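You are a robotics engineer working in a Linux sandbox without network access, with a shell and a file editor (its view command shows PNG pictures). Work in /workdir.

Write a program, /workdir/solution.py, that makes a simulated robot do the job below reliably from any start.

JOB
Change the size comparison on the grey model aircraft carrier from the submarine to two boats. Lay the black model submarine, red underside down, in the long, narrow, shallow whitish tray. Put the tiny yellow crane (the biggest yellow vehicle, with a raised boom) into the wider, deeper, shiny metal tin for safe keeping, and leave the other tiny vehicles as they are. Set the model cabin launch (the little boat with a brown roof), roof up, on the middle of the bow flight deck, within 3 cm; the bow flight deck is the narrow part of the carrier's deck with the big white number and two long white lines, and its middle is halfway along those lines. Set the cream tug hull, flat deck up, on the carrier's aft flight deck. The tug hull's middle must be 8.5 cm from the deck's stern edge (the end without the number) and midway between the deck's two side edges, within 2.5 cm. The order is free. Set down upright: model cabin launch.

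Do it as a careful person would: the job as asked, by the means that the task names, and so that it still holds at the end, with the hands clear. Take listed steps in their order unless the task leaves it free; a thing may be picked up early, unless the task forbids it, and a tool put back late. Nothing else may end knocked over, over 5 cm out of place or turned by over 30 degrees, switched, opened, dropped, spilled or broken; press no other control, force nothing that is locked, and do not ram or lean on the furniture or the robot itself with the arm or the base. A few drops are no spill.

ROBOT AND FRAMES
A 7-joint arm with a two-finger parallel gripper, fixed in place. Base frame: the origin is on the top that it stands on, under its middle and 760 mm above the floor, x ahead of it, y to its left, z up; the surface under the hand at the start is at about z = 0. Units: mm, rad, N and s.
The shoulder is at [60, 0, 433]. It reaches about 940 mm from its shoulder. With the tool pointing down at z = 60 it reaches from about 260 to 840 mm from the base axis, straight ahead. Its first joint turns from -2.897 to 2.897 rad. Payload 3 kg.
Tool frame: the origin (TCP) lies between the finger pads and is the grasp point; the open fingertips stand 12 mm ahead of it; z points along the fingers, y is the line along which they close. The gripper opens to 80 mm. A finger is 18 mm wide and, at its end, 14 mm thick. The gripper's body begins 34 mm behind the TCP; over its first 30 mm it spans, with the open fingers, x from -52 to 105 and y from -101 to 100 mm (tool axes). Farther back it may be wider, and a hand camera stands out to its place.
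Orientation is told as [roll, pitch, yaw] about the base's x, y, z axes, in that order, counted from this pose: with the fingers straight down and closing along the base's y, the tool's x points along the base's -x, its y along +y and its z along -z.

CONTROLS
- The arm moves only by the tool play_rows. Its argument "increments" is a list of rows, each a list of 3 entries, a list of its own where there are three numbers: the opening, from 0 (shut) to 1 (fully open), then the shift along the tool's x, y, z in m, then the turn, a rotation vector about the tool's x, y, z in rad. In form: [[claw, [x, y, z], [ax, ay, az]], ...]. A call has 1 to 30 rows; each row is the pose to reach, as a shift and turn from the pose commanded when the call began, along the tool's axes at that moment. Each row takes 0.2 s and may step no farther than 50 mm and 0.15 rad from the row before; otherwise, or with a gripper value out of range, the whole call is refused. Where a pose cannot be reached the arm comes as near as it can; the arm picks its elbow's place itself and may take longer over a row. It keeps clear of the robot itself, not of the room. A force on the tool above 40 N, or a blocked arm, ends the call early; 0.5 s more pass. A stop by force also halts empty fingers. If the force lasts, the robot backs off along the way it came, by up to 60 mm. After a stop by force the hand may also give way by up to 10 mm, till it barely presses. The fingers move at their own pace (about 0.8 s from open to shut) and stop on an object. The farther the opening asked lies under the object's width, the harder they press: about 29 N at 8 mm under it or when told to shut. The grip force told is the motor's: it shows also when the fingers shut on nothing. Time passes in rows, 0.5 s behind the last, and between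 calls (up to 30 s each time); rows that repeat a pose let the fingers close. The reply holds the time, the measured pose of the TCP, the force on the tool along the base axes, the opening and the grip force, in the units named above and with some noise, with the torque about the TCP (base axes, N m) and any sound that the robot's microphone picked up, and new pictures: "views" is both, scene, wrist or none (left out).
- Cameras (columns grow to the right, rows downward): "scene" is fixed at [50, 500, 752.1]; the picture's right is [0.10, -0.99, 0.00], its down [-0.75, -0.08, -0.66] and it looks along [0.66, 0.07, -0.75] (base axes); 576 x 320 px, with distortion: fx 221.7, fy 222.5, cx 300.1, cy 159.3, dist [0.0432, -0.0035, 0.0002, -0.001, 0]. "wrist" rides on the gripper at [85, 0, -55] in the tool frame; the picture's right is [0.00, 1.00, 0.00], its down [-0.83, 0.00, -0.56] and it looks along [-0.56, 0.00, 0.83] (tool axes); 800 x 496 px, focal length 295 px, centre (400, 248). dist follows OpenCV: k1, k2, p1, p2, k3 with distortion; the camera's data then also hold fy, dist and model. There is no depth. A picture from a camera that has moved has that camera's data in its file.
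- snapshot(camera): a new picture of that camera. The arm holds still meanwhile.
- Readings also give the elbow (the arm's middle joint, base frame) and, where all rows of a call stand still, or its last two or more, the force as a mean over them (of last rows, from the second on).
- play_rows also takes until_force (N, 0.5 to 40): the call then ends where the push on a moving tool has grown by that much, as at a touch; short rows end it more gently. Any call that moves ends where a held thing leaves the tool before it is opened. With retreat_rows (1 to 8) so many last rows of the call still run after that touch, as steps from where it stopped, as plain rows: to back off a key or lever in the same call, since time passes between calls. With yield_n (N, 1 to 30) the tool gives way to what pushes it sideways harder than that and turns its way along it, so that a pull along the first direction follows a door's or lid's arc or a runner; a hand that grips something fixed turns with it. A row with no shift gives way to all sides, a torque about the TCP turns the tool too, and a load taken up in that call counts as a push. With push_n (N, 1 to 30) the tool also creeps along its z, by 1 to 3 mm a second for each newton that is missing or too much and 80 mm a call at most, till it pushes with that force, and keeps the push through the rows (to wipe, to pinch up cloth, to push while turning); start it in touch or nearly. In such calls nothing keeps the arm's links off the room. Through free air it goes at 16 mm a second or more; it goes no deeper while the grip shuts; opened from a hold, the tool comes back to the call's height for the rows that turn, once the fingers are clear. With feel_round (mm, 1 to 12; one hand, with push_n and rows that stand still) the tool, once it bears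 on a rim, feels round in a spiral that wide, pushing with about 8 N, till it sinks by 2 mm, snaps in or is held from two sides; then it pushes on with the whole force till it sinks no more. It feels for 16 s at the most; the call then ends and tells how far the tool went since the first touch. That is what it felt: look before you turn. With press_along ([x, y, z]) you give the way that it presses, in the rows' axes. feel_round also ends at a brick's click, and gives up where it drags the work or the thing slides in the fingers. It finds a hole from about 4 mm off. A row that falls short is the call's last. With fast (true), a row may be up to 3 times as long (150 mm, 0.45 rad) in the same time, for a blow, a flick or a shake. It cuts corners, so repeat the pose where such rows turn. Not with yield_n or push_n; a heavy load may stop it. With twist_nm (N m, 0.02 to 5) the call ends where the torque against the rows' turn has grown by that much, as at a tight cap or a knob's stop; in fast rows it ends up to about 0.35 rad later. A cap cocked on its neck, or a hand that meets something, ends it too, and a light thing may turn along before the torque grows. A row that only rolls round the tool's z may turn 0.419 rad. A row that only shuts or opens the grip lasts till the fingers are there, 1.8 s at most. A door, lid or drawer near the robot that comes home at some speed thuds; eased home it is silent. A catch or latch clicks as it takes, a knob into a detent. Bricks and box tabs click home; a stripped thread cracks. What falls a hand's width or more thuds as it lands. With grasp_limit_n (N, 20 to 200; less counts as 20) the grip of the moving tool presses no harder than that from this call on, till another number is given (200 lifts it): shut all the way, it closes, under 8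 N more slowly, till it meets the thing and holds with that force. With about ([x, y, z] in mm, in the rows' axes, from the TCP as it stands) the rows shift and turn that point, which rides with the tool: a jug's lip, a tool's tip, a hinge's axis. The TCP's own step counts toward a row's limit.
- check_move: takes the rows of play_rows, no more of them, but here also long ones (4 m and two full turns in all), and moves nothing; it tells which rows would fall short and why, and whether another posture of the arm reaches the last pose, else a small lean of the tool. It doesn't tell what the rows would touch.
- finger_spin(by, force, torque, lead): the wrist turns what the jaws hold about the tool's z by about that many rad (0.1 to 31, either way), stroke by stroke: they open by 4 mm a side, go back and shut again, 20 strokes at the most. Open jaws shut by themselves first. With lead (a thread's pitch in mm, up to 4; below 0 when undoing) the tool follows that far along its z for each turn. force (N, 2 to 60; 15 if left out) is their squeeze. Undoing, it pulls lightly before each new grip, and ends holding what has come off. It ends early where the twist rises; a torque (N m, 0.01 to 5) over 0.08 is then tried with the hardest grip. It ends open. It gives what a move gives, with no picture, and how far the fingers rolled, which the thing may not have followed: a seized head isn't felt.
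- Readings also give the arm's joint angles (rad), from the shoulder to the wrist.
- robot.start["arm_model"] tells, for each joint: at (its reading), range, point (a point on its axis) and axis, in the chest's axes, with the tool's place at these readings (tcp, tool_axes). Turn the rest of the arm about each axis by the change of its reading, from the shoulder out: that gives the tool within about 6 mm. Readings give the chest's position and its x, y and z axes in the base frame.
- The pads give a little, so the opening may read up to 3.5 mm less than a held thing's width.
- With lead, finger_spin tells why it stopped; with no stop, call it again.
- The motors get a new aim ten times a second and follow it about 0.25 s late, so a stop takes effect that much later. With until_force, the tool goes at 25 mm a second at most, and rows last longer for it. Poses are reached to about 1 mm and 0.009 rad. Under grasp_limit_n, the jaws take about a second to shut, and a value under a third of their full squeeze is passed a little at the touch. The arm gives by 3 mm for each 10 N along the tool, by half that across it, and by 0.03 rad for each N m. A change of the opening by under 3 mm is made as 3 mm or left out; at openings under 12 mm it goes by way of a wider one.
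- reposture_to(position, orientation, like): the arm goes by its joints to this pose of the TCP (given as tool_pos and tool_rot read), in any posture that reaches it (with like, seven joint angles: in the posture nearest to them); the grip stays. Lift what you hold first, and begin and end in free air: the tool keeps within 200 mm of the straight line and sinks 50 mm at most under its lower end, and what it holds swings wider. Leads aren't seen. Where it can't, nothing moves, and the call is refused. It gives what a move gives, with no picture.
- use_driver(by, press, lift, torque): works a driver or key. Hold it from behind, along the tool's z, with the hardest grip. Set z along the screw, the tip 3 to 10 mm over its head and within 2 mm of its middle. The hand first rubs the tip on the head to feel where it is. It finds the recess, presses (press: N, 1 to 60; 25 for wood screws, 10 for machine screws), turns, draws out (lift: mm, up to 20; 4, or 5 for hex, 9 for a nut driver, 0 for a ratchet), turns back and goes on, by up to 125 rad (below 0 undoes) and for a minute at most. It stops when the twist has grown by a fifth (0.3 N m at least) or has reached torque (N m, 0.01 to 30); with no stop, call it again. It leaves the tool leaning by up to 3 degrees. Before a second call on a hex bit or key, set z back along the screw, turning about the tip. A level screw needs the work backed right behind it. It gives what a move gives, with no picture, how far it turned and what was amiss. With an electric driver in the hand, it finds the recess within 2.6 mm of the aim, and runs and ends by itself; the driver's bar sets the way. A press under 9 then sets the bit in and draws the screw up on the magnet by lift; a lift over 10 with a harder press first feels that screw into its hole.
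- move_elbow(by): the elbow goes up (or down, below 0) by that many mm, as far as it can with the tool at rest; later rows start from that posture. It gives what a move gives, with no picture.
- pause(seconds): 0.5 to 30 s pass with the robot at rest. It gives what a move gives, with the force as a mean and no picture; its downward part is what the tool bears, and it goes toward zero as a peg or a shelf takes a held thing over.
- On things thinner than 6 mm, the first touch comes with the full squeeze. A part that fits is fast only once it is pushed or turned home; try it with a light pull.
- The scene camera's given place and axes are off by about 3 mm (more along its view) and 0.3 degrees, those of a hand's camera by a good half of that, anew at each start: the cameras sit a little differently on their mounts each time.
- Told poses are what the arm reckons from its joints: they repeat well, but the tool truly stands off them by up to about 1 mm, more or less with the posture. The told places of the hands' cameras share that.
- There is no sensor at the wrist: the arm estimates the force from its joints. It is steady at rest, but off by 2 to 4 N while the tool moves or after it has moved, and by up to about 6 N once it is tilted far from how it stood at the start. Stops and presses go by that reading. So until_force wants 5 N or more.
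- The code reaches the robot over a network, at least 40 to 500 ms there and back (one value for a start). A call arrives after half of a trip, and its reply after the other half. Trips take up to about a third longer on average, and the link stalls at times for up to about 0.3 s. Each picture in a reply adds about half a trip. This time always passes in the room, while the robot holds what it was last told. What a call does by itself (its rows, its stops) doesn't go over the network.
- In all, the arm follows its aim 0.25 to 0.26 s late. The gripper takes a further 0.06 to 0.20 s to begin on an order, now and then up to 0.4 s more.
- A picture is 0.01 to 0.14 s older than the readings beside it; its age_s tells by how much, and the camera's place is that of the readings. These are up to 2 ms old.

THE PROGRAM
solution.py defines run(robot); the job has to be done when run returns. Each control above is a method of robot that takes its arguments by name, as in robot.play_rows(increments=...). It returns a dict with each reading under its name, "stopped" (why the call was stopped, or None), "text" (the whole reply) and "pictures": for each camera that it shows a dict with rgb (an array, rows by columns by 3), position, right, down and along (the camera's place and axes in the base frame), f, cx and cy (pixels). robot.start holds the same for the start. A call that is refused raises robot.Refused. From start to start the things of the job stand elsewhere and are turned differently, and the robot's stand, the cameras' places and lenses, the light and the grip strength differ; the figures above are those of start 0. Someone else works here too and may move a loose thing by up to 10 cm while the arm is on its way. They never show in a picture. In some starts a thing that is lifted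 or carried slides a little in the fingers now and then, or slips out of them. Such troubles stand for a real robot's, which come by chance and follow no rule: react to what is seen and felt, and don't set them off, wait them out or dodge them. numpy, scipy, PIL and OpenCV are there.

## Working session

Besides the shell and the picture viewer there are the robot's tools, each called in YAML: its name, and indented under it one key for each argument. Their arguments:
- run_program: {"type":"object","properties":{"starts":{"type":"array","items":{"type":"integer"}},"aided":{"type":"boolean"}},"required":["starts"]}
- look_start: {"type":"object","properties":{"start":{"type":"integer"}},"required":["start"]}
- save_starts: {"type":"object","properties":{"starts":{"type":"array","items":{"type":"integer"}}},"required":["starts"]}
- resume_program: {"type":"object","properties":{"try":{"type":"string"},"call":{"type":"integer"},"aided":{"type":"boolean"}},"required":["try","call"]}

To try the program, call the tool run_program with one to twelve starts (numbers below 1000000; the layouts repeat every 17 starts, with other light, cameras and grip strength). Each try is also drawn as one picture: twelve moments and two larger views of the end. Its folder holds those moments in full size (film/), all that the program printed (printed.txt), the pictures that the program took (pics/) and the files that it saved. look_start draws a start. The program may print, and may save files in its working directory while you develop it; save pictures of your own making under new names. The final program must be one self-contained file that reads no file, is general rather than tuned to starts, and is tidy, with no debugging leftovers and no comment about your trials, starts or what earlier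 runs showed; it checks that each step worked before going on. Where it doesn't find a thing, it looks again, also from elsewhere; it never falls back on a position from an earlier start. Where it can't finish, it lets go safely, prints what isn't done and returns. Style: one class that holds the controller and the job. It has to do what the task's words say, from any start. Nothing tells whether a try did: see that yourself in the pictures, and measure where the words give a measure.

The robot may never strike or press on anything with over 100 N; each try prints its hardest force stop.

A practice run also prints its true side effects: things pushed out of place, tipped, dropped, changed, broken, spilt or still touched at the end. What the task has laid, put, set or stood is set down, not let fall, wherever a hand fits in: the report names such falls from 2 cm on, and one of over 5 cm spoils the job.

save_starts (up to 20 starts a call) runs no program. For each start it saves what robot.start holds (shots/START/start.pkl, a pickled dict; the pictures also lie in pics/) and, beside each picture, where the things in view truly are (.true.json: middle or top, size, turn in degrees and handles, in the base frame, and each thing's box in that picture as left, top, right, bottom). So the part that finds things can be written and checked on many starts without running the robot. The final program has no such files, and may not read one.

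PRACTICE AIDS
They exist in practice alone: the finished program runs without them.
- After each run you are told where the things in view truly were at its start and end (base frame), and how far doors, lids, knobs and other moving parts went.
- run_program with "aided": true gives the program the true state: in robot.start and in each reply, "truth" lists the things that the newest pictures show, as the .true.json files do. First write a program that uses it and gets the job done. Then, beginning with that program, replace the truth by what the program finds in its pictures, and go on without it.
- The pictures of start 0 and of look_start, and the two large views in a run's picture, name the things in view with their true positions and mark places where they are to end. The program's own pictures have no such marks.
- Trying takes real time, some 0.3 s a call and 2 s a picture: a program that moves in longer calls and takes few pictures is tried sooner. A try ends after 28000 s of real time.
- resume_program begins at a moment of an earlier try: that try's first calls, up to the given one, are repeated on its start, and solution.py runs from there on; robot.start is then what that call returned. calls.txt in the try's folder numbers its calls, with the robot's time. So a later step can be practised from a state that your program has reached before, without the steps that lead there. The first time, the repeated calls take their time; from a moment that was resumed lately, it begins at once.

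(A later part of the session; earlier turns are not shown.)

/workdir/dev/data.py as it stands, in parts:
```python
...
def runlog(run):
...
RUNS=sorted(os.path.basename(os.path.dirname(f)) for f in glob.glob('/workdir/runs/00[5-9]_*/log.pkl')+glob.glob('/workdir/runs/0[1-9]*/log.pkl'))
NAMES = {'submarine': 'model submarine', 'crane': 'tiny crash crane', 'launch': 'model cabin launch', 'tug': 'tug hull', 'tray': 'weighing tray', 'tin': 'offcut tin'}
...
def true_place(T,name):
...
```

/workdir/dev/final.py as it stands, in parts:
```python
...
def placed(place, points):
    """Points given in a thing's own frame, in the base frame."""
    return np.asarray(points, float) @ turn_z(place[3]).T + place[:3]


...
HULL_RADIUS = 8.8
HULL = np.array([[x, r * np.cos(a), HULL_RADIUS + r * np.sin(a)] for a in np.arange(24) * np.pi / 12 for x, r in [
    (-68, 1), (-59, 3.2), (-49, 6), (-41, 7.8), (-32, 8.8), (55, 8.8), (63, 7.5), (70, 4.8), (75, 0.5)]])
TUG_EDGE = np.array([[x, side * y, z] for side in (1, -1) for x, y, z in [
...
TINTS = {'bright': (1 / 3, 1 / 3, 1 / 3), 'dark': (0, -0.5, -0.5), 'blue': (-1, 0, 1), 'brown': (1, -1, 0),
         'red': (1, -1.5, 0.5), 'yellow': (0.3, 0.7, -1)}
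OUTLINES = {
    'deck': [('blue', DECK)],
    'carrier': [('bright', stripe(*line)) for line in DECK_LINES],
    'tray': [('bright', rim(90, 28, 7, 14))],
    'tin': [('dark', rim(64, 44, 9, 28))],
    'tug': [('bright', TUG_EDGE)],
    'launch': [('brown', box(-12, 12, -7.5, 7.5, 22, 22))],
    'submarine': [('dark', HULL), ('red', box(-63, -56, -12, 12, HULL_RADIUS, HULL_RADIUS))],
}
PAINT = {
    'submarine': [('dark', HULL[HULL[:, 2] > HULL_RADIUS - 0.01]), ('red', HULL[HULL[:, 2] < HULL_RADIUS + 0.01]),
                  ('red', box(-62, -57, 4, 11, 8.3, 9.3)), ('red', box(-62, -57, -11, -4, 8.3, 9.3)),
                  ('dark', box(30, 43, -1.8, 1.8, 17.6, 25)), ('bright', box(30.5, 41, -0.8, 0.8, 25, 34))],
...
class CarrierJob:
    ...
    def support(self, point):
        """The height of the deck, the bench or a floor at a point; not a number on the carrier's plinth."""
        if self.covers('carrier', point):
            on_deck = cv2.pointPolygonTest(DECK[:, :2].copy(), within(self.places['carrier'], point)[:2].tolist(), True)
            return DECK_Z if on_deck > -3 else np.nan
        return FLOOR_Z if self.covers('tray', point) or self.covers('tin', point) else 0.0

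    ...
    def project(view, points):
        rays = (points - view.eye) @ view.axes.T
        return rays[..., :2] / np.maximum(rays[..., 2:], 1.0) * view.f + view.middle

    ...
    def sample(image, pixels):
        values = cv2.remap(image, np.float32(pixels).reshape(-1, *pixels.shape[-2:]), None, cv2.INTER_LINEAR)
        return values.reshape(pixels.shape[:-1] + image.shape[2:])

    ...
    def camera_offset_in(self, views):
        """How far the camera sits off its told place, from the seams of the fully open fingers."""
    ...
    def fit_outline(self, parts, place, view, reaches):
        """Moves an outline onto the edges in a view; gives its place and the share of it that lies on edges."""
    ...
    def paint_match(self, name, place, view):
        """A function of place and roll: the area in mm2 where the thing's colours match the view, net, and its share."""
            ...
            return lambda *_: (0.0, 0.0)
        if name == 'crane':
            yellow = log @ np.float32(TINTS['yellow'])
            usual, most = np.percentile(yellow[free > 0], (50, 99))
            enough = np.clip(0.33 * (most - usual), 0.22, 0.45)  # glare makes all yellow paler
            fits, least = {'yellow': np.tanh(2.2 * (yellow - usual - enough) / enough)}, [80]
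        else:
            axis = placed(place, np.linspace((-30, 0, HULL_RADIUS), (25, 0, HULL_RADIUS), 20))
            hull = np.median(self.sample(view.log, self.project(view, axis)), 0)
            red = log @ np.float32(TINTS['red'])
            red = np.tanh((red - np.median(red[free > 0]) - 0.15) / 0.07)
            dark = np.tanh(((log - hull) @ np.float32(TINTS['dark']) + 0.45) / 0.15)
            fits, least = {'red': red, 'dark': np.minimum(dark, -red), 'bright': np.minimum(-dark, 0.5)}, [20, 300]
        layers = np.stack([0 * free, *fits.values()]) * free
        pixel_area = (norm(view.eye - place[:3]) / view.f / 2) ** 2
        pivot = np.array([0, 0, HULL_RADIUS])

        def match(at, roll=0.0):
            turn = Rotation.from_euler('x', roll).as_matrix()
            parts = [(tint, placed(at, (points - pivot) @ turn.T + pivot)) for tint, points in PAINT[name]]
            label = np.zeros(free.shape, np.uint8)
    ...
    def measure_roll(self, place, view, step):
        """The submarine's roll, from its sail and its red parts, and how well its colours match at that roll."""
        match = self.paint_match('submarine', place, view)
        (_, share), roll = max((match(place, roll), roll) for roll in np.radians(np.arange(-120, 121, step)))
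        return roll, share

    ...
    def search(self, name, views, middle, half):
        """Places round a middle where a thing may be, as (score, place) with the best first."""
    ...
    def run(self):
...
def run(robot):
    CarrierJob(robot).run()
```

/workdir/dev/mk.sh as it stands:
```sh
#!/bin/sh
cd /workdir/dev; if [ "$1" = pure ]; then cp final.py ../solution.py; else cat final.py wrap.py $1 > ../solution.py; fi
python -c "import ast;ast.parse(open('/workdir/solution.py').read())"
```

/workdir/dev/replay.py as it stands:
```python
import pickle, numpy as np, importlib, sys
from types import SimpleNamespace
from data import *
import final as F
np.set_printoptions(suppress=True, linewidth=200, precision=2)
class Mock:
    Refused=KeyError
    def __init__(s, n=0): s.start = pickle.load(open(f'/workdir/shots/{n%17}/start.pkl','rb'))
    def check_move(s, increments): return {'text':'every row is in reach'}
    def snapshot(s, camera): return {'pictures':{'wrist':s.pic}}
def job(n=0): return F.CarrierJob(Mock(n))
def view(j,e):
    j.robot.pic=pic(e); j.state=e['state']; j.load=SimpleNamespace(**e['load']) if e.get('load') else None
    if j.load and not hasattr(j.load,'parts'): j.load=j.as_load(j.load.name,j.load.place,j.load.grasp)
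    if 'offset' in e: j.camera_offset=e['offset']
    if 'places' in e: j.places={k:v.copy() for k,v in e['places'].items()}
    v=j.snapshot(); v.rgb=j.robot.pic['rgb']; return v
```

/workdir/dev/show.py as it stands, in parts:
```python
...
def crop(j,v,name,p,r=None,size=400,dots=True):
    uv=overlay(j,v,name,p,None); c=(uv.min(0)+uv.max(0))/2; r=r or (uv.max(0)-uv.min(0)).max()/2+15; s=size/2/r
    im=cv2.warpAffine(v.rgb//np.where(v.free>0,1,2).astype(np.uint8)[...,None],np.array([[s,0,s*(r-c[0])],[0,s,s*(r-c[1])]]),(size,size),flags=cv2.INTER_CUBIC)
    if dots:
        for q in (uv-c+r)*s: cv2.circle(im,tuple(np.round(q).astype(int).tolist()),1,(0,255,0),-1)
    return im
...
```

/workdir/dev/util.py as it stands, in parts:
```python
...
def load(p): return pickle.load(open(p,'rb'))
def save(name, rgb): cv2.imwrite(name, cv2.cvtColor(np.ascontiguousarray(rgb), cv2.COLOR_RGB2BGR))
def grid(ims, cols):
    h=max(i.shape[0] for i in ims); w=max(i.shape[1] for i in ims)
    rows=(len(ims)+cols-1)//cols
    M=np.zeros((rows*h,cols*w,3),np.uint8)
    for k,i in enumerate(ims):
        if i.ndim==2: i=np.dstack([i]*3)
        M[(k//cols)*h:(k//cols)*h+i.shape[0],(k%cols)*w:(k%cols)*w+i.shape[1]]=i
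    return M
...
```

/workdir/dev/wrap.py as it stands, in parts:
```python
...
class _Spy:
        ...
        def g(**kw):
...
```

View /tmp/a.png

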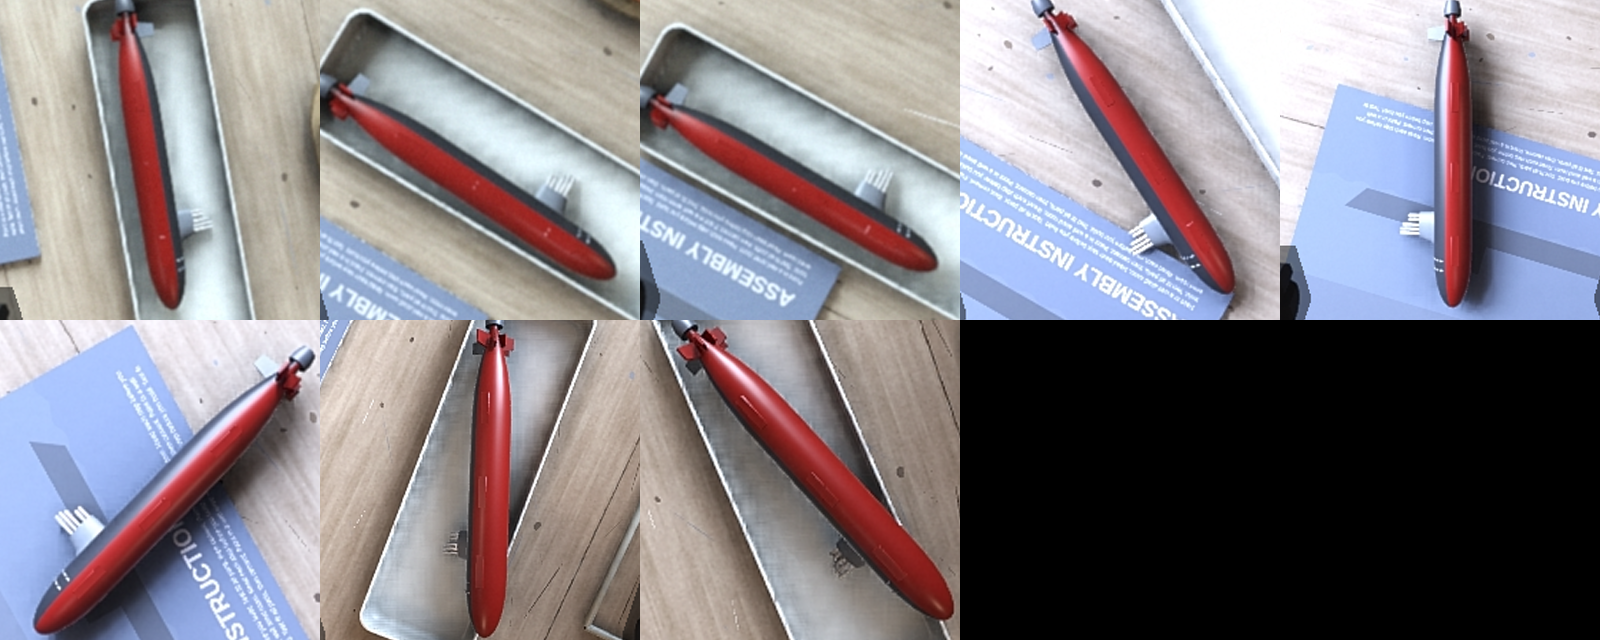

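```bash
cd /workdir/dev; cat r13.py; cat data.py; cat show.py; python - <<'E'
from show import *
ims=[]
for r,k,p in (('018_start81',16,[756.62,399.28,0,4.01]),('018_start81',36,[769.63,417.36,0,4.1]),('018_start86',24,[426.77,194.84,0,0]),('018_start82',25,[445.27,162.69,0,1.55])):
    L=runlog(r); j=job(); e=L[k-1]; v=view(j,e); ims.append(crop(j,v,'submarine',np.array(p),size=400,dots=True))
save('/tmp/a.png',grid(ims,4))
E
```

```text
# offline eval of search for crane / submarine: r13.py name [part]
from replay import *
import time, os
from multiprocessing import Pool
name=sys.argv[1]
def one(run):
    L=runlog(run); j=job(); off=j.camera_offset_in([view(j,dict(e,offset=np.zeros(3))) for e in L[:4]]); out=[]; cnt={}
    for i,e in enumerate(L):
        st,_,nm=e['tag'].partition(':')
        if st!='locate' or 'file' not in e or e['load'] or 'carrier' not in e['places']: continue
        try: t=true_place(e['truth'],name); tilt=e['truth'][NAMES[name]].get('tilt',0)
        except KeyError: continue
        if run[:3]=='013' and run[-2:] in('50','43') and i>30: continue
        key=(nm,*np.round(t[:2]/10),tilt//10); cnt[key]=cnt.get(key,0)+1
        if nm not in (name,'carrier') or cnt[key]>(2 if tilt>15 and nm==name else 1): continue
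        v=view(j,dict(e,offset=off)); px=j.project(v,t[:3])
        vis=j.sample(v.free,j.project(v,F.placed(t,np.linspace((-1,0,0),(1,0,0),9)*(70 if name=='submarine' else 9)))).mean()
        if nm=='carrier': mid,half=j.places['carrier'],280
        else: mid,half=np.r_[v.eye+v.axes[2]*(t[2]-v.eye[2])/v.axes[2,2],0],130
        r=j.search(name,[v],mid,half); d=[np.linalg.norm(p[:2]-t[:2]) for a,p in r]
        hit=[(a,p) for (a,p),x in zip(r,d) if x<(14 if name=='submarine' else 9)]
        pos=hit[0][0] if hit else -1; neg=max([a for (a,p),x in zip(r,d) if x>(60 if name=='submarine' else 12)],default=-1); near=max([a for (a,p),x in zip(r,d) if 14<x<=60],default=-1)
        should=vis>0.85 and np.abs(t[:2]-mid[:2]).max()<half and (nm==name or t[2]>50)
        flip=hit and name=='submarine' and abs(F.wrap(hit[0][1][3]-t[3]))>0.3
        roll=np.degrees(j.measure_roll(hit[0][1],v,3)[0]) if hit and name=='submarine' else 0
        out.append((run[1:3]+'_'+run[9:]+':%d'%(i+1),nm,should,pos,neg,near,tilt,bool(flip),roll,F.within(t,hit[0][1])[:2] if hit else np.zeros(2)))
    return out
if __name__=='__main__':
    cv2.setNumThreads(1)
    runs=[r for r in RUNS if r[:3]>='008' and r[:3] not in('009','015')]
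    with Pool(2) as p: R=sum(p.map(one,runs,1),[])
    pickle.dump(R,open('/tmp/r13.pkl','wb'))
    for nm in (name,'carrier'):
        for tl in (0,1):
            S=[r for r in R if r[1]==nm and r[2] and (r[6]>15)==tl]
            if S: print(nm,'tilted' if tl else 'upright',len(S),'median %.2f'%np.median([r[3] for r in S]),'err',np.mean([np.abs(r[9]) for r in S],0),'low',['%s %.2f t%d'%(r[0],r[3],r[6]) for r in sorted(S,key=lambda r:r[3])[:5]])
        print('   neg',['%s %.2f'%(r[0],r[4]) for r in sorted([r for r in R if r[1]==nm],key=lambda r:-r[4])[:5]])
    print('beaten',[(r[0],'%.2f %.2f'%(r[3],max(r[4:6]))) for r in R if r[2] and max(r[4:6])>r[3]],'flipped',[r[0] for r in R if r[7] and r[2]])
    if name=='submarine': print('roll',sorted((r[6],int(abs(r[8]))) for r in R if r[2] and r[1]==name and r[3]>0 and (r[6]>15 or abs(r[8])>9)))
import pickle, glob, json, cv2, numpy as np, os
def runlog(run):
    d='/workdir/runs/'+run
    log=pickle.load(open(d+'/log.pkl','rb'))
    files=sorted(glob.glob(d+'/pics/*_wrist.json'))
    meta=[json.load(open(f)) for f in files]
    k=0
    for e in log:
        pos=np.array(e['pic']['position'])
        for j in range(k,len(files)):
            if np.abs(np.array(meta[j]['position'])-pos).max()<0.11 and not files[j].endswith('000_wrist.json'):
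                e['file']=files[j][:-5]+'.png'; k=j+1; break
        e['run']=run
    return log
def pic(e):
    p={k:(np.array(v,float) if isinstance(v,(list,tuple)) else v) for k,v in e['pic'].items()}
    p['rgb']=cv2.cvtColor(cv2.imread(e['file']),cv2.COLOR_BGR2RGB); return p
RUNS=sorted(os.path.basename(os.path.dirname(f)) for f in glob.glob('/workdir/runs/00[5-9]_*/log.pkl')+glob.glob('/workdir/runs/0[1-9]*/log.pkl'))
NAMES = {'submarine': 'model submarine', 'crane': 'tiny crash crane', 'launch': 'model cabin launch', 'tug': 'tug hull', 'tray': 'weighing tray', 'tin': 'offcut tin'}
def tz(a):
    c,s=np.cos(a),np.sin(a); return np.array([[c,-s,0],[s,c,0],[0,0,1.]])
def true_place(T,name):
    if name == 'carrier':
        t = T['aft flight deck/top']; yaw = np.radians(t['yaw'] + 180)
        return np.r_[np.array(t['top'])+tz(yaw)@[189, 2, 0], yaw]
    if name == 'tray':
        t = T['weighing tray/top']; return np.r_[t['top'][:2], 0, np.radians(t['yaw'])]
    t = T[NAMES[name]]
    yaw = np.radians(t['yaw'] + {'submarine': 180, 'tug': 180, 'crane': 180 + 27}.get(name, 0))
    return np.r_[t['centre'][:2], t['foot_top_z'][0], yaw]
from replay import *; from util import *
def overlay(j,v,name,p,im,col=(0,255,0)):
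    if name=='crane': pts=np.vstack([q for _,q in F.PAINT['crane']])
    else: pts=j.outline(F.OUTLINES[name],p,v,4)[0]
    return j.project(v,F.placed(p,pts))
def crop(j,v,name,p,r=None,size=400,dots=True):
    uv=overlay(j,v,name,p,None); c=(uv.min(0)+uv.max(0))/2; r=r or (uv.max(0)-uv.min(0)).max()/2+15; s=size/2/r
    im=cv2.warpAffine(v.rgb//np.where(v.free>0,1,2).astype(np.uint8)[...,None],np.array([[s,0,s*(r-c[0])],[0,s,s*(r-c[1])]]),(size,size),flags=cv2.INTER_CUBIC)
    if dots:
        for q in (uv-c+r)*s: cv2.circle(im,tuple(np.round(q).astype(int).tolist()),1,(0,255,0),-1)
    return im
if __name__=='__main__':
    L=runlog(sys.argv[1]); j=job(); ims=[]
    for a in sys.argv[2:]:
        k,*name=a.split(':'); e=L[int(k)-1]; v=view(j,e)
        ims.append(crop(j,v,name[0],j.refine(name[0],j.places[name[0]],v)[0]) if name else v.rgb)
    save('/tmp/a.png',grid(ims,4 if name else 2))
```

View /tmp/a.png

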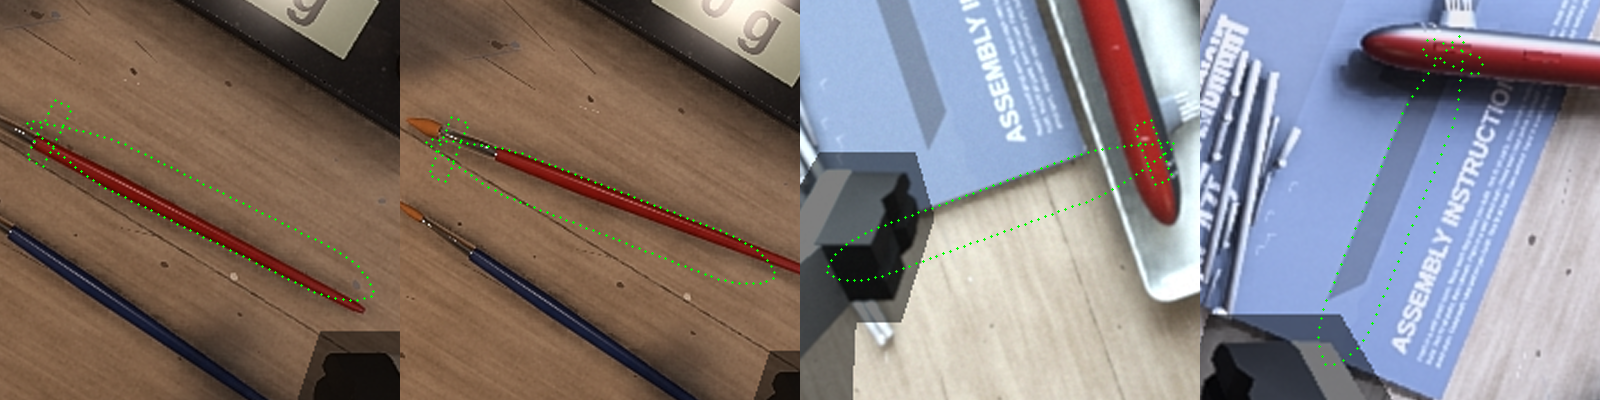

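```bash
cd /workdir/dev; cat > r17.py <<'E'
# cache of submarine candidates (true and false) for colour-model tests
from replay import *
from multiprocessing import Pool
name='submarine'
def one(run):
    L=runlog(run); j=job(); off=j.camera_offset_in([view(j,dict(e,offset=np.zeros(3))) for e in L[:4]]); out=[]; cnt={}
    for i,e in enumerate(L):
        st,_,nm=e['tag'].partition(':')
        if st not in('locate','pick') or 'file' not in e or e['load'] or 'carrier' not in e['places']: continue
        try: t=true_place(e['truth'],name); tilt=e['truth'][NAMES[name]].get('tilt',0)
        except KeyError: continue
        if not nm.startswith(name): continue
        v=view(j,dict(e,offset=off))
        vis=j.sample(v.free,j.project(v,F.placed(t,np.linspace((-70,0,0),(70,0,0),9)))).mean()
        mid=np.r_[v.eye+v.axes[2]*(t[2]-v.eye[2])/v.axes[2,2],0]; near=vis>(0.85 if st=='locate' else 0.4) and np.linalg.norm(mid[:2]-t[:2])<110
        key=(nm,*np.round(t[:2]/10),tilt//10); cnt[key]=cnt.get(key,0)+1
        if near and cnt[key]>(3 if tilt>15 else 1): continue
        if near and tilt<15 and int(run[-1])%2: continue
        c=[]
        if near:
            t[2]=np.nan_to_num(j.support(t)); 
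            if run=='018_start81': t[2]=4
            fits=[j.fit_outline(F.OUTLINES[name],np.r_[F.placed(t,[0,s,0]),t[3]],v,(6,4,3,2,2)) for s in (-8,-4,0,4,8)]
            c.append((True,*max(fits,key=lambda f:f[1])))
        if st=='locate':
            for a,p in j.search(name,[v],mid,130):
                if np.linalg.norm(p[:2]-t[:2])>40: c.append((False,*j.fit_outline(F.OUTLINES[name],p,v,(2,))))
        out.append(dict(run=run,k=i,off=off,tilt=tilt,tag=st,c=c))
    return out
if __name__=='__main__':
    cv2.setNumThreads(1)
    runs=[r for r in RUNS if r[:3]>='008' and r[:3] not in('009','015')]
    with Pool(2) as p: R=sum(p.map(one,runs,1),[])
    pickle.dump(R,open('/tmp/r17.pkl','wb')); print(len(R))
E
time OMP_NUM_THREADS=1 python r17.py
```

```text
333
real	4m5.829s
user	7m25.224s
sys	0m4.566s
```

```bash
cd /workdir/dev; cat > r18.py <<'E'
from replay import *
from multiprocessing import Pool
import itertools
R=pickle.load(open('/tmp/r17.pkl','rb'))
def one(g):
    L=runlog(g[0]['run']); j=job(); out=[]
    for r in g:
        v=view(j,dict(L[r['k']],offset=r['off']))
        for true,p,edge in r['c']:
            if not true and edge<0.25: continue
            roll,share=j.measure_roll(p,v,20); roll3=j.measure_roll(p,v,3)[0] if true and r['tag']=='locate' else 0
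            ax=F.placed(p,np.linspace((-30,0,8.8),(25,0,8.8),20)); hull=np.median(j.sample(v.log,j.project(v,ax)),0)
            sides=[np.median(j.sample(v.log,j.project(v,F.placed(p,np.linspace((-40,s,0),(50,s,0),20)))),0) for s in (-20,20)]
            out.append(dict(id=r['run'][1:3]+'_'+r['run'][9:]+':%d'%(r['k']+1),true=true,tilt=r['tilt'],tag=r['tag'],edge=edge,share=share,roll=np.degrees(roll3),score=edge*np.clip(share/0.7,0,1),hull=hull,sides=sides,usual=np.median(v.log[::4,::4].reshape(-1,3),0),z=p[2]))
    return out
if __name__=='__main__':
    cv2.setNumThreads(1)
    with Pool(2) as p: O=sum(p.map(one,[list(g) for _,g in itertools.groupby(R,lambda r:r['run'])],1),[])
    pickle.dump(O,open('/tmp/r18.pkl','wb'))
    f=lambda o:'%s %.2f(e%.2f s%.2f t%d)'%(o['id'],o['score'],o['edge'],o['share'],o['tilt'])
    for tag in('locate','pick'):
        for lo,hi in((0,15),(15,70),(70,200)):
            S=sorted([o for o in O if o['true'] and o['tag']==tag and lo<=o['tilt']<hi],key=lambda o:o['score'])
            if S: print(tag,lo,len(S),'median %.2f'%np.median([o['score'] for o in S]),*map(f,S[:4]))
    print('neg',*map(f,sorted([o for o in O if not o['true']],key=lambda o:-o['score'])[:8]))
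    print('roll',sorted({(o['tilt'],int(abs(o['roll']))) for o in O if o['true'] and o['tag']=='locate' and (o['tilt']>15 or abs(o['roll'])>9)}))
E
time OMP_NUM_THREADS=1 python r18.py; python - <<'E'
import pickle,numpy as np
np.set_printoptions(precision=2,suppress=True,linewidth=200)
O=pickle.load(open('/tmp/r18.pkl','rb'))
for nm,S in (('deck',[o for o in O if o['true'] and o['tilt']<70 and o['z']>50]),('bench',[o for o in O if o['true'] and o['tilt']<70 and o['z']<50]),('side',[o for o in O if o['true'] and o['tilt']>70]),('neg',[o for o in O if not o['true'] and o['score']>0.25])):
    print(nm,len(S)); q=(0,5,50,95,100)
    print(' hull GB',np.percentile([np.exp(o['hull'][1:].mean())-25 for o in S],q),'hull-usual',np.percentile([(o['hull']-o['usual'])[1:].mean() for o in S],q),'hull-side(min)',np.percentile([max((o['hull']-s)[1:].mean() for s in o['sides']) for o in S],q),'(max)',np.percentile([min((o['hull']-s)[1:].mean() for s in o['sides']) for o in S],q))
E
```

```text
locate 0 62 median 0.75 11_48:9 0.45(e0.60 s0.53 t9) 18_84:15 0.66(e0.66 s0.91 t10) 16_62:12 0.66(e0.66 s0.93 t1) 11_50:13 0.67(e0.67 s0.89 t7)
locate 15 49 median 0.62 12_41:11 0.50(e0.50 s0.83 t50) 18_85:13 0.51(e0.53 s0.67 t22) 13_48:10 0.54(e0.54 s0.73 t56) 18_87:12 0.54(e0.58 s0.66 t46)
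locate 70 20 median 0.40 18_82:23 0.00(e0.68 s-0.11 t104) 18_82:22 0.04(e0.69 s0.04 t104) 18_82:21 0.04(e0.69 s0.04 t104) 18_81:12 0.18(e0.56 s0.23 t130)
pick 0 98 median 0.72 10_6:14 0.35(e0.74 s0.33 t2) 11_48:14 0.40(e0.69 s0.41 t9) 14_56:15 0.46(e0.82 s0.39 t7) 11_48:8 0.50(e0.50 s0.80 t9)
pick 15 40 median 0.60 13_48:8 0.43(e0.43 s0.73 t56) 12_41:9 0.45(e0.45 s0.86 t50) 12_41:15 0.47(e0.47 s0.80 t50) 16_65:8 0.49(e0.49 s0.85 t50)
pick 70 4 median 0.27 18_82:20 0.03(e0.60 s0.04 t103) 18_82:19 0.21(e0.67 s0.22 t103) 18_82:15 0.33(e0.68 s0.34 t103) 18_82:18 0.38(e0.69 s0.39 t103)
neg 18_81:32 0.42(e0.42 s0.76 t130) 18_81:36 0.42(e0.42 s0.79 t130) 18_81:41 0.41(e0.41 s0.78 t130) 18_86:24 0.41(e0.41 s0.89 t110) 18_81:16 0.41(e0.41 s0.76 t130) 18_81:26 0.41(e0.41 s0.76 t130) 18_81:26 0.41(e0.41 s0.82 t130) 18_81:21 0.41(e0.41 s0.78 t130)
roll [(9, 33), (13, 12), (15, 12), (16, 6), (16, 18), (17, 18), (18, 21), (19, 21), (19, 24), (19, 36), (21, 21), (21, 39), (22, 27), (22, 33), (22, 36), (22, 39), (26, 36), (26, 39), (27, 29), (27, 39), (27, 45), (41, 57), (46, 54), (46, 57), (46, 63), (50, 63), (50, 66), (56, 69), (56, 72), (59, 75), (64, 75), (66, 78), (83, 96), (103, 119), (104, 119), (110, 119), (111, 119), (112, 119), (130, 119)]
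deck 164
 hull GB [ 39.03  42.6   58.72  90.96 116.09] hull-usual [-0.83 -0.78 -0.56 -0.38 -0.27] hull-side(min) [-0.65 -0.46 -0.31 -0.13  0.3 ] (max) [-0.95 -0.7  -0.59 -0.44 -0.07]
bench 85
 hull GB [ 37.28  48.    63.85  86.66 102.05] hull-usual [-0.96 -0.79 -0.69 -0.59 -0.51] hull-side(min) [-0.95 -0.84 -0.61 -0.19  0.02] (max) [-1.09 -0.98 -0.8  -0.5  -0.38]
side 24
 hull GB [26.15 29.26 41.64 56.95 63.27] hull-usual [-1.47 -1.23 -1.09 -0.93 -0.86] hull-side(min) [-1.21 -1.21 -0.84 -0.2  -0.18] (max) [-1.41 -1.4  -1.12 -0.83 -0.5 ]
neg 39
 hull GB [ 69.04  73.23 120.79 188.75 197.68] hull-usual [-0.29 -0.19 -0.08  0.17  0.27] hull-side(min) [-0.23 -0.21 -0.12  0.03  0.13] (max) [-0.43 -0.29 -0.19 -0.01 -0.  ]
real	0m14.624s
user	0m27.520s
sys	0m0.521s
```

```bash
cd /workdir/dev; python - <<'E'
s=open('final.py').read()
def rep(a,b):
    global s
    assert s.count(a)==1,(s.count(a),a); s=s.replace(a,b)
rep("""    'submarine': [('dark', HULL[HULL[:, 2] > HULL_RADIUS - 0.01]), ('red', HULL[HULL[:, 2] < HULL_RADIUS + 0.01]),
""","""    'submarine': [('dark', np.vstack(HULL[:11])), ('red', np.vstack(HULL[10:])),
""")
rep("""HULL = np.array([[x, r * np.cos(a), HULL_RADIUS + r * np.sin(a)] for a in np.arange(24) * np.pi / 12 for x, r in [
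    (-68, 1), (-59, 3.2), (-49, 6), (-41, 7.8), (-32, 8.8), (55, 8.8), (63, 7.5), (70, 4.8), (75, 0.5)]])""",
"""HULL_SECTIONS = [(-68, 1), (-59, 3.2), (-49, 6), (-41, 7.8), (-32, 8.8), (55, 8.8), (63, 7.5), (70, 4.8), (75, 0.5)]
HULL = np.array([[[x, r * np.cos(a), HULL_RADIUS + r * np.sin(a)] for x, r in HULL_SECTIONS]
                 for a in np.radians(np.arange(15, 376, 15))])  # lengthwise lines, from the waterline over the back""")
rep("'submarine': [('dark', HULL), (","'submarine': [('dark', np.vstack(HULL)), (")
rep("""            hull = np.median(self.sample(view.log, self.project(view, axis)), 0)
""","""            hull = np.median(self.sample(view.log, self.project(view, axis)) @ TINTS['dark'])
            usual = np.median(view.log[::8, ::8] @ TINTS['dark'])
""")
rep("""            dark = np.tanh(((log - hull) @ np.float32(TINTS['dark']) + 0.45) / 0.15)
""","""            dark = np.tanh((log @ np.float32(TINTS['dark']) - np.clip(hull - 0.45, usual + 0.15, usual + 0.3)) / 0.15)
""")
rep("np.arange(-120, 121, step)","np.arange(-140, 141, step)")
open('final.py','w').write(s)
E
sed -i 's/j.measure_roll(p,v,3)/j.measure_roll(p,v,4)/' r18.py; OMP_NUM_THREADS=1 python r18.py
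```

```text
locate 0 62 median 0.63 13_50:14 0.51(e0.67 s0.53 t13) 11_48:6 0.51(e0.75 s0.48 t0) 11_48:9 0.53(e0.60 s0.62 t9) 10_30:12 0.56(e0.70 s0.57 t2)
locate 15 49 median 0.60 13_48:10 0.38(e0.54 s0.49 t56) 18_80:20 0.44(e0.68 s0.45 t17) 12_45:10 0.47(e0.69 s0.48 t16) 11_48:21 0.47(e0.70 s0.47 t15)
locate 70 20 median 0.67 18_82:23 0.14(e0.68 s0.14 t104) 18_82:22 0.43(e0.69 s0.44 t104) 13_43:12 0.47(e0.49 s0.67 t112) 18_82:21 0.49(e0.69 s0.50 t104)
pick 0 98 median 0.72 14_56:15 0.00(e0.82 s-0.15 t7) 10_6:14 0.24(e0.74 s0.23 t2) 11_48:14 0.28(e0.69 s0.29 t9) 11_48:13 0.39(e0.68 s0.39 t9)
pick 15 40 median 0.57 13_48:8 0.28(e0.43 s0.46 t56) 12_41:9 0.45(e0.45 s0.80 t50) 12_41:15 0.47(e0.47 s0.75 t50) 10_1:14 0.48(e0.55 s0.61 t27)
pick 70 4 median 0.68 18_82:20 0.60(e0.60 s0.89 t103) 18_82:19 0.67(e0.67 s0.84 t103) 18_82:15 0.68(e0.68 s0.78 t103) 18_82:18 0.69(e0.69 s0.77 t103)
neg 13_43:156 0.28(e0.36 s0.54 t115) 13_48:113 0.14(e0.32 s0.30 t56) 18_86:29 0.12(e0.27 s0.32 t110) 13_48:113 0.12(e0.27 s0.31 t56) 17_74:6 0.11(e0.26 s0.30 t0) 13_35:31 0.10(e0.41 s0.18 t66) 13_48:20 0.10(e0.33 s0.22 t56) 13_35:29 0.10(e0.40 s0.18 t83)
roll [(9, 12), (13, 12), (15, 12), (16, 12), (16, 16), (17, 0), (17, 16), (18, 0), (19, 16), (19, 20), (21, 20), (21, 24), (22, 0), (22, 20), (22, 24), (26, 24), (26, 28), (27, 28), (27, 32), (41, 44), (46, 40), (46, 44), (46, 48), (50, 48), (50, 52), (56, 56), (59, 59), (64, 59), (66, 64), (83, 84), (103, 104), (104, 100), (104, 104), (104, 108), (110, 112), (110, 116), (111, 112), (112, 124), (130, 136)]
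```

```bash
cd /workdir/dev; cp final.py /tmp/f0.py; for k in 0.95 0.9 0.85; do python - $k <<'E'
import sys
s=open('/tmp/f0.py').read(); k=sys.argv[1]
s=s.replace("('red', np.vstack(HULL[10:])),","('red', np.vstack(HULL[10:]) * [1, %s, 1]),"%k)
open('final.py','w').write(s)
E
echo $k; OMP_NUM_THREADS=1 python r18.py; done
```

```text
0.95
locate 0 62 median 0.75 11_48:9 0.52(e0.60 s0.61 t9) 17_76:11 0.64(e0.71 s0.63 t13) 18_84:15 0.66(e0.66 s0.91 t10) 16_62:12 0.66(e0.66 s0.93 t1)
locate 15 49 median 0.61 13_48:10 0.38(e0.54 s0.49 t56) 18_80:20 0.47(e0.68 s0.48 t17) 12_45:10 0.50(e0.69 s0.51 t16) 11_43:10 0.50(e0.66 s0.53 t19)
locate 70 20 median 0.67 18_82:23 0.13(e0.68 s0.14 t104) 18_82:22 0.43(e0.69 s0.44 t104) 13_43:12 0.45(e0.49 s0.64 t112) 18_82:21 0.48(e0.69 s0.49 t104)
pick 0 98 median 0.72 10_6:14 0.35(e0.74 s0.33 t2) 14_56:15 0.36(e0.82 s0.30 t7) 11_48:14 0.37(e0.69 s0.38 t9) 11_48:8 0.44(e0.50 s0.62 t9)
pick 15 40 median 0.59 13_48:8 0.28(e0.43 s0.45 t56) 12_41:9 0.45(e0.45 s0.79 t50) 12_41:15 0.47(e0.47 s0.75 t50) 16_65:8 0.49(e0.49 s0.83 t50)
pick 70 4 median 0.68 18_82:20 0.60(e0.60 s0.89 t103) 18_82:19 0.67(e0.67 s0.83 t103) 18_82:15 0.68(e0.68 s0.77 t103) 18_82:18 0.69(e0.69 s0.76 t103)
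neg 13_43:156 0.36(e0.36 s0.77 t115) 18_86:22 0.25(e0.41 s0.42 t110) 17_74:6 0.24(e0.26 s0.64 t0) 18_86:24 0.20(e0.41 s0.34 t110) 18_82:23 0.19(e0.32 s0.41 t104) 17_77:16 0.17(e0.30 s0.41 t110) 13_35:29 0.17(e0.38 s0.31 t83) 18_82:27 0.16(e0.25 s0.46 t104)
roll [(9, 16), (13, 12), (15, 12), (16, 8), (16, 16), (17, 0), (17, 16), (18, 0), (19, 16), (19, 20), (21, 20), (21, 24), (22, 0), (22, 20), (22, 24), (26, 24), (26, 28), (27, 28), (27, 32), (41, 44), (46, 40), (46, 44), (46, 48), (50, 48), (50, 52), (56, 56), (59, 59), (64, 59), (66, 64), (83, 88), (103, 104), (103, 108), (104, 104), (104, 108), (110, 112), (110, 116), (110, 119), (111, 112), (112, 124), (130, 140)]
0.9
locate 0 62 median 0.75 11_48:9 0.50(e0.60 s0.59 t9) 18_84:15 0.66(e0.66 s0.91 t10) 16_62:12 0.66(e0.66 s0.93 t1) 17_76:11 0.66(e0.71 s0.65 t13)
locate 15 49 median 0.61 13_48:10 0.37(e0.54 s0.48 t56) 12_41:11 0.50(e0.50 s0.77 t50) 18_84:12 0.50(e0.60 s0.59 t27) 18_80:20 0.51(e0.68 s0.52 t17)
locate 70 20 median 0.68 18_82:23 0.13(e0.68 s0.14 t104) 13_43:12 0.42(e0.49 s0.60 t112) 18_82:22 0.43(e0.69 s0.44 t104) 18_82:21 0.48(e0.69 s0.49 t104)
pick 0 98 median 0.72 10_6:14 0.35(e0.74 s0.33 t2) 14_56:15 0.36(e0.82 s0.30 t7) 11_48:14 0.37(e0.69 s0.38 t9) 11_48:8 0.43(e0.50 s0.61 t9)
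pick 15 40 median 0.59 13_48:8 0.27(e0.43 s0.44 t56) 12_41:9 0.45(e0.45 s0.79 t50) 12_41:15 0.47(e0.47 s0.74 t50) 16_65:8 0.49(e0.49 s0.70 t50)
pick 70 4 median 0.68 18_82:20 0.60(e0.60 s0.88 t103) 18_82:19 0.67(e0.67 s0.82 t103) 18_82:15 0.68(e0.68 s0.76 t103) 18_82:18 0.69(e0.69 s0.74 t103)
neg 13_43:156 0.36(e0.36 s0.78 t115) 17_74:6 0.25(e0.26 s0.66 t0) 13_35:29 0.24(e0.38 s0.43 t83) 13_35:31 0.22(e0.41 s0.37 t66) 13_35:29 0.20(e0.40 s0.35 t83) 18_86:24 0.19(e0.38 s0.35 t110) 18_82:22 0.19(e0.31 s0.42 t104) 18_82:27 0.16(e0.25 s0.46 t104)
roll [(9, 16), (13, 12), (15, 12), (16, 8), (16, 16), (17, 0), (17, 16), (18, 16), (19, 16), (19, 20), (21, 20), (21, 24), (22, 0), (22, 20), (22, 24), (26, 24), (26, 28), (27, 28), (27, 32), (41, 44), (46, 40), (46, 44), (46, 48), (50, 48), (50, 52), (56, 56), (59, 59), (64, 59), (66, 64), (83, 88), (103, 104), (103, 112), (104, 104), (104, 108), (110, 116), (110, 119), (110, 124), (111, 116), (112, 128), (130, 140)]
0.85
locate 0 62 median 0.75 11_48:9 0.48(e0.60 s0.57 t9) 18_84:15 0.66(e0.66 s0.91 t10) 16_62:12 0.66(e0.66 s0.93 t1) 11_50:13 0.67(e0.67 s0.91 t7)
locate 15 49 median 0.62 13_48:10 0.37(e0.54 s0.48 t56) 12_41:11 0.44(e0.50 s0.62 t50) 18_84:12 0.48(e0.60 s0.56 t27) 18_85:13 0.53(e0.53 s0.83 t22)
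locate 70 20 median 0.67 18_82:23 0.14(e0.68 s0.15 t104) 18_82:22 0.43(e0.69 s0.44 t104) 18_81:12 0.44(e0.56 s0.54 t130) 18_81:13 0.44(e0.57 s0.54 t130)
pick 0 98 median 0.72 10_6:14 0.35(e0.74 s0.33 t2) 14_56:15 0.36(e0.82 s0.30 t7) 11_48:14 0.37(e0.69 s0.38 t9) 11_48:8 0.43(e0.50 s0.60 t9)
pick 15 40 median 0.59 13_48:8 0.26(e0.43 s0.43 t56) 12_41:9 0.45(e0.45 s0.79 t50) 12_41:15 0.47(e0.47 s0.74 t50) 16_65:8 0.49(e0.49 s0.69 t50)
pick 70 4 median 0.68 18_82:20 0.60(e0.60 s0.87 t103) 18_82:19 0.67(e0.67 s0.81 t103) 18_82:15 0.68(e0.68 s0.74 t103) 18_82:18 0.69(e0.69 s0.74 t103)
neg 13_43:156 0.36(e0.36 s0.78 t115) 17_74:6 0.25(e0.26 s0.67 t0) 13_35:29 0.23(e0.38 s0.42 t83) 13_35:31 0.23(e0.41 s0.39 t66) 13_35:29 0.20(e0.40 s0.35 t83) 18_86:24 0.19(e0.38 s0.35 t110) 18_82:22 0.19(e0.31 s0.42 t104) 17_77:16 0.18(e0.30 s0.43 t110)
roll [(9, 16), (13, 12), (15, 12), (16, 8), (16, 16), (17, 0), (17, 16), (18, 16), (19, 20), (19, 24), (21, 20), (21, 24), (22, 0), (22, 20), (22, 24), (26, 24), (26, 28), (27, 28), (27, 32), (41, 44), (46, 40), (46, 44), (46, 48), (50, 48), (50, 52), (56, 56), (59, 59), (64, 59), (66, 64), (83, 88), (103, 108), (103, 116), (104, 104), (104, 112), (110, 116), (110, 119), (110, 128), (111, 116), (112, 128), (130, 140)]
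```

```bash
cd /workdir/dev; sed "s/('red', np.vstack(HULL\[10:\])),/('red', np.vstack(HULL[10:]) * [1, 0.95, 1]),/" /tmp/f0.py > final.py; OMP_NUM_THREADS=1 python r18.py >/dev/null; python - <<'E'
from show import *
O=pickle.load(open('/tmp/r18.pkl','rb')); R=pickle.load(open('/tmp/r17.pkl','rb'))
ids=[o['id'] for o in O if o['true'] and o['tag']=='locate' and o['tilt']>15 and abs(o['roll'])<5]+['18_82:23','18_82:22','13_48:10','14_56:15','10_6:14']
print(ids); ims=[]
for i in ids:
    r=[r for r in R if r['run'][1:3]+'_'+r['run'][9:]+':%d'%(r['k']+1)==i][0]; j=job(); v=view(j,dict(runlog(r['run'])[r['k']],offset=r['off'])); p=r['c'][0][1]
    m=j.paint_match('submarine',p,v); print(i,r['tilt'],[(a,int(m(p,np.radians(a))[0]),round(m(p,np.radians(a))[1],2)) for a in (-100,-20,-10,0,10,20,100)])
    ims.append(crop(j,v,'submarine',p,size=400,dots=False))
save('/tmp/a.png',grid(ims,4))
E
```

```text
['10_1:16', '17_71:17', '18_83:23', '18_85:24', '18_82:23', '18_82:22', '13_48:10', '14_56:15', '10_6:14']
10_1:16 22 [(-100, -1156, np.float64(-0.18)), (-20, 1875, np.float64(0.49)), (-10, 1891, np.float64(0.77)), (0, 1944, np.float64(0.85)), (10, 1843, np.float64(0.61)), (20, 1683, np.float64(0.28)), (100, -1191, np.float64(-0.19))]
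17_71:17 18 [(-100, -1149, np.float64(-0.14)), (-20, 1891, np.float64(0.44)), (-10, 1911, np.float64(0.72)), (0, 1937, np.float64(0.88)), (10, 1856, np.float64(0.76)), (20, 1673, np.float64(0.32)), (100, -1122, np.float64(-0.18))]
18_83:23 17 [(-100, -1169, np.float64(-0.2)), (-20, 1843, np.float64(0.46)), (-10, 1835, np.float64(0.74)), (0, 1866, np.float64(0.85)), (10, 1766, np.float64(0.65)), (20, 1597, np.float64(0.27)), (100, -1164, np.float64(-0.19))]
18_85:24 17 [(-100, -1218, np.float64(-0.15)), (-20, 1925, np.float64(0.4)), (-10, 1991, np.float64(0.7)), (0, 2035, np.float64(0.9)), (10, 1958, np.float64(0.8)), (20, 1762, np.float64(0.35)), (100, -1073, np.float64(-0.16))]
18_82:23 104 [(-100, -1272, np.float64(-0.37)), (-20, -2603, np.float64(-0.57)), (-10, -2541, np.float64(-0.55)), (0, -2318, np.float64(-0.27)), (10, -2076, np.float64(-0.14)), (20, -1683, np.float64(-0.05)), (100, 1758, np.float64(0.14))]
18_82:22 104 [(-100, -312, np.float64(-0.28)), (-20, -1911, np.float64(-0.73)), (-10, -1733, np.float64(-0.55)), (0, -1707, np.float64(-0.56)), (10, -1673, np.float64(-0.39)), (20, -1472, np.float64(-0.14)), (100, 1668, np.float64(0.44))]
13_48:10 56 [(-100, 212, np.float64(0.04)), (-20, 723, np.float64(0.16)), (-10, 687, np.float64(0.11)), (0, 592, np.float64(-0.06)), (10, 597, np.float64(-0.16)), (20, 418, np.float64(-0.24)), (100, -2478, np.float64(-0.74))]
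14_56:15 7 [(-100, -1476, np.float64(-0.26)), (-20, 1211, np.float64(-0.2)), (-10, 1334, np.float64(0.15)), (0, 1507, np.float64(0.3)), (10, 1494, np.float64(0.06)), (20, 1160, np.float64(-0.2)), (100, -1154, np.float64(-0.04))]
10_6:14 2 [(-100, -1314, np.float64(-0.16)), (-20, 1682, np.float64(0.02)), (-10, 1825, np.float64(0.25)), (0, 2018, np.float64(0.33)), (10, 1860, np.float64(0.31)), (20, 1649, np.float64(0.04)), (100, -1025, np.float64(-0.01))]
```

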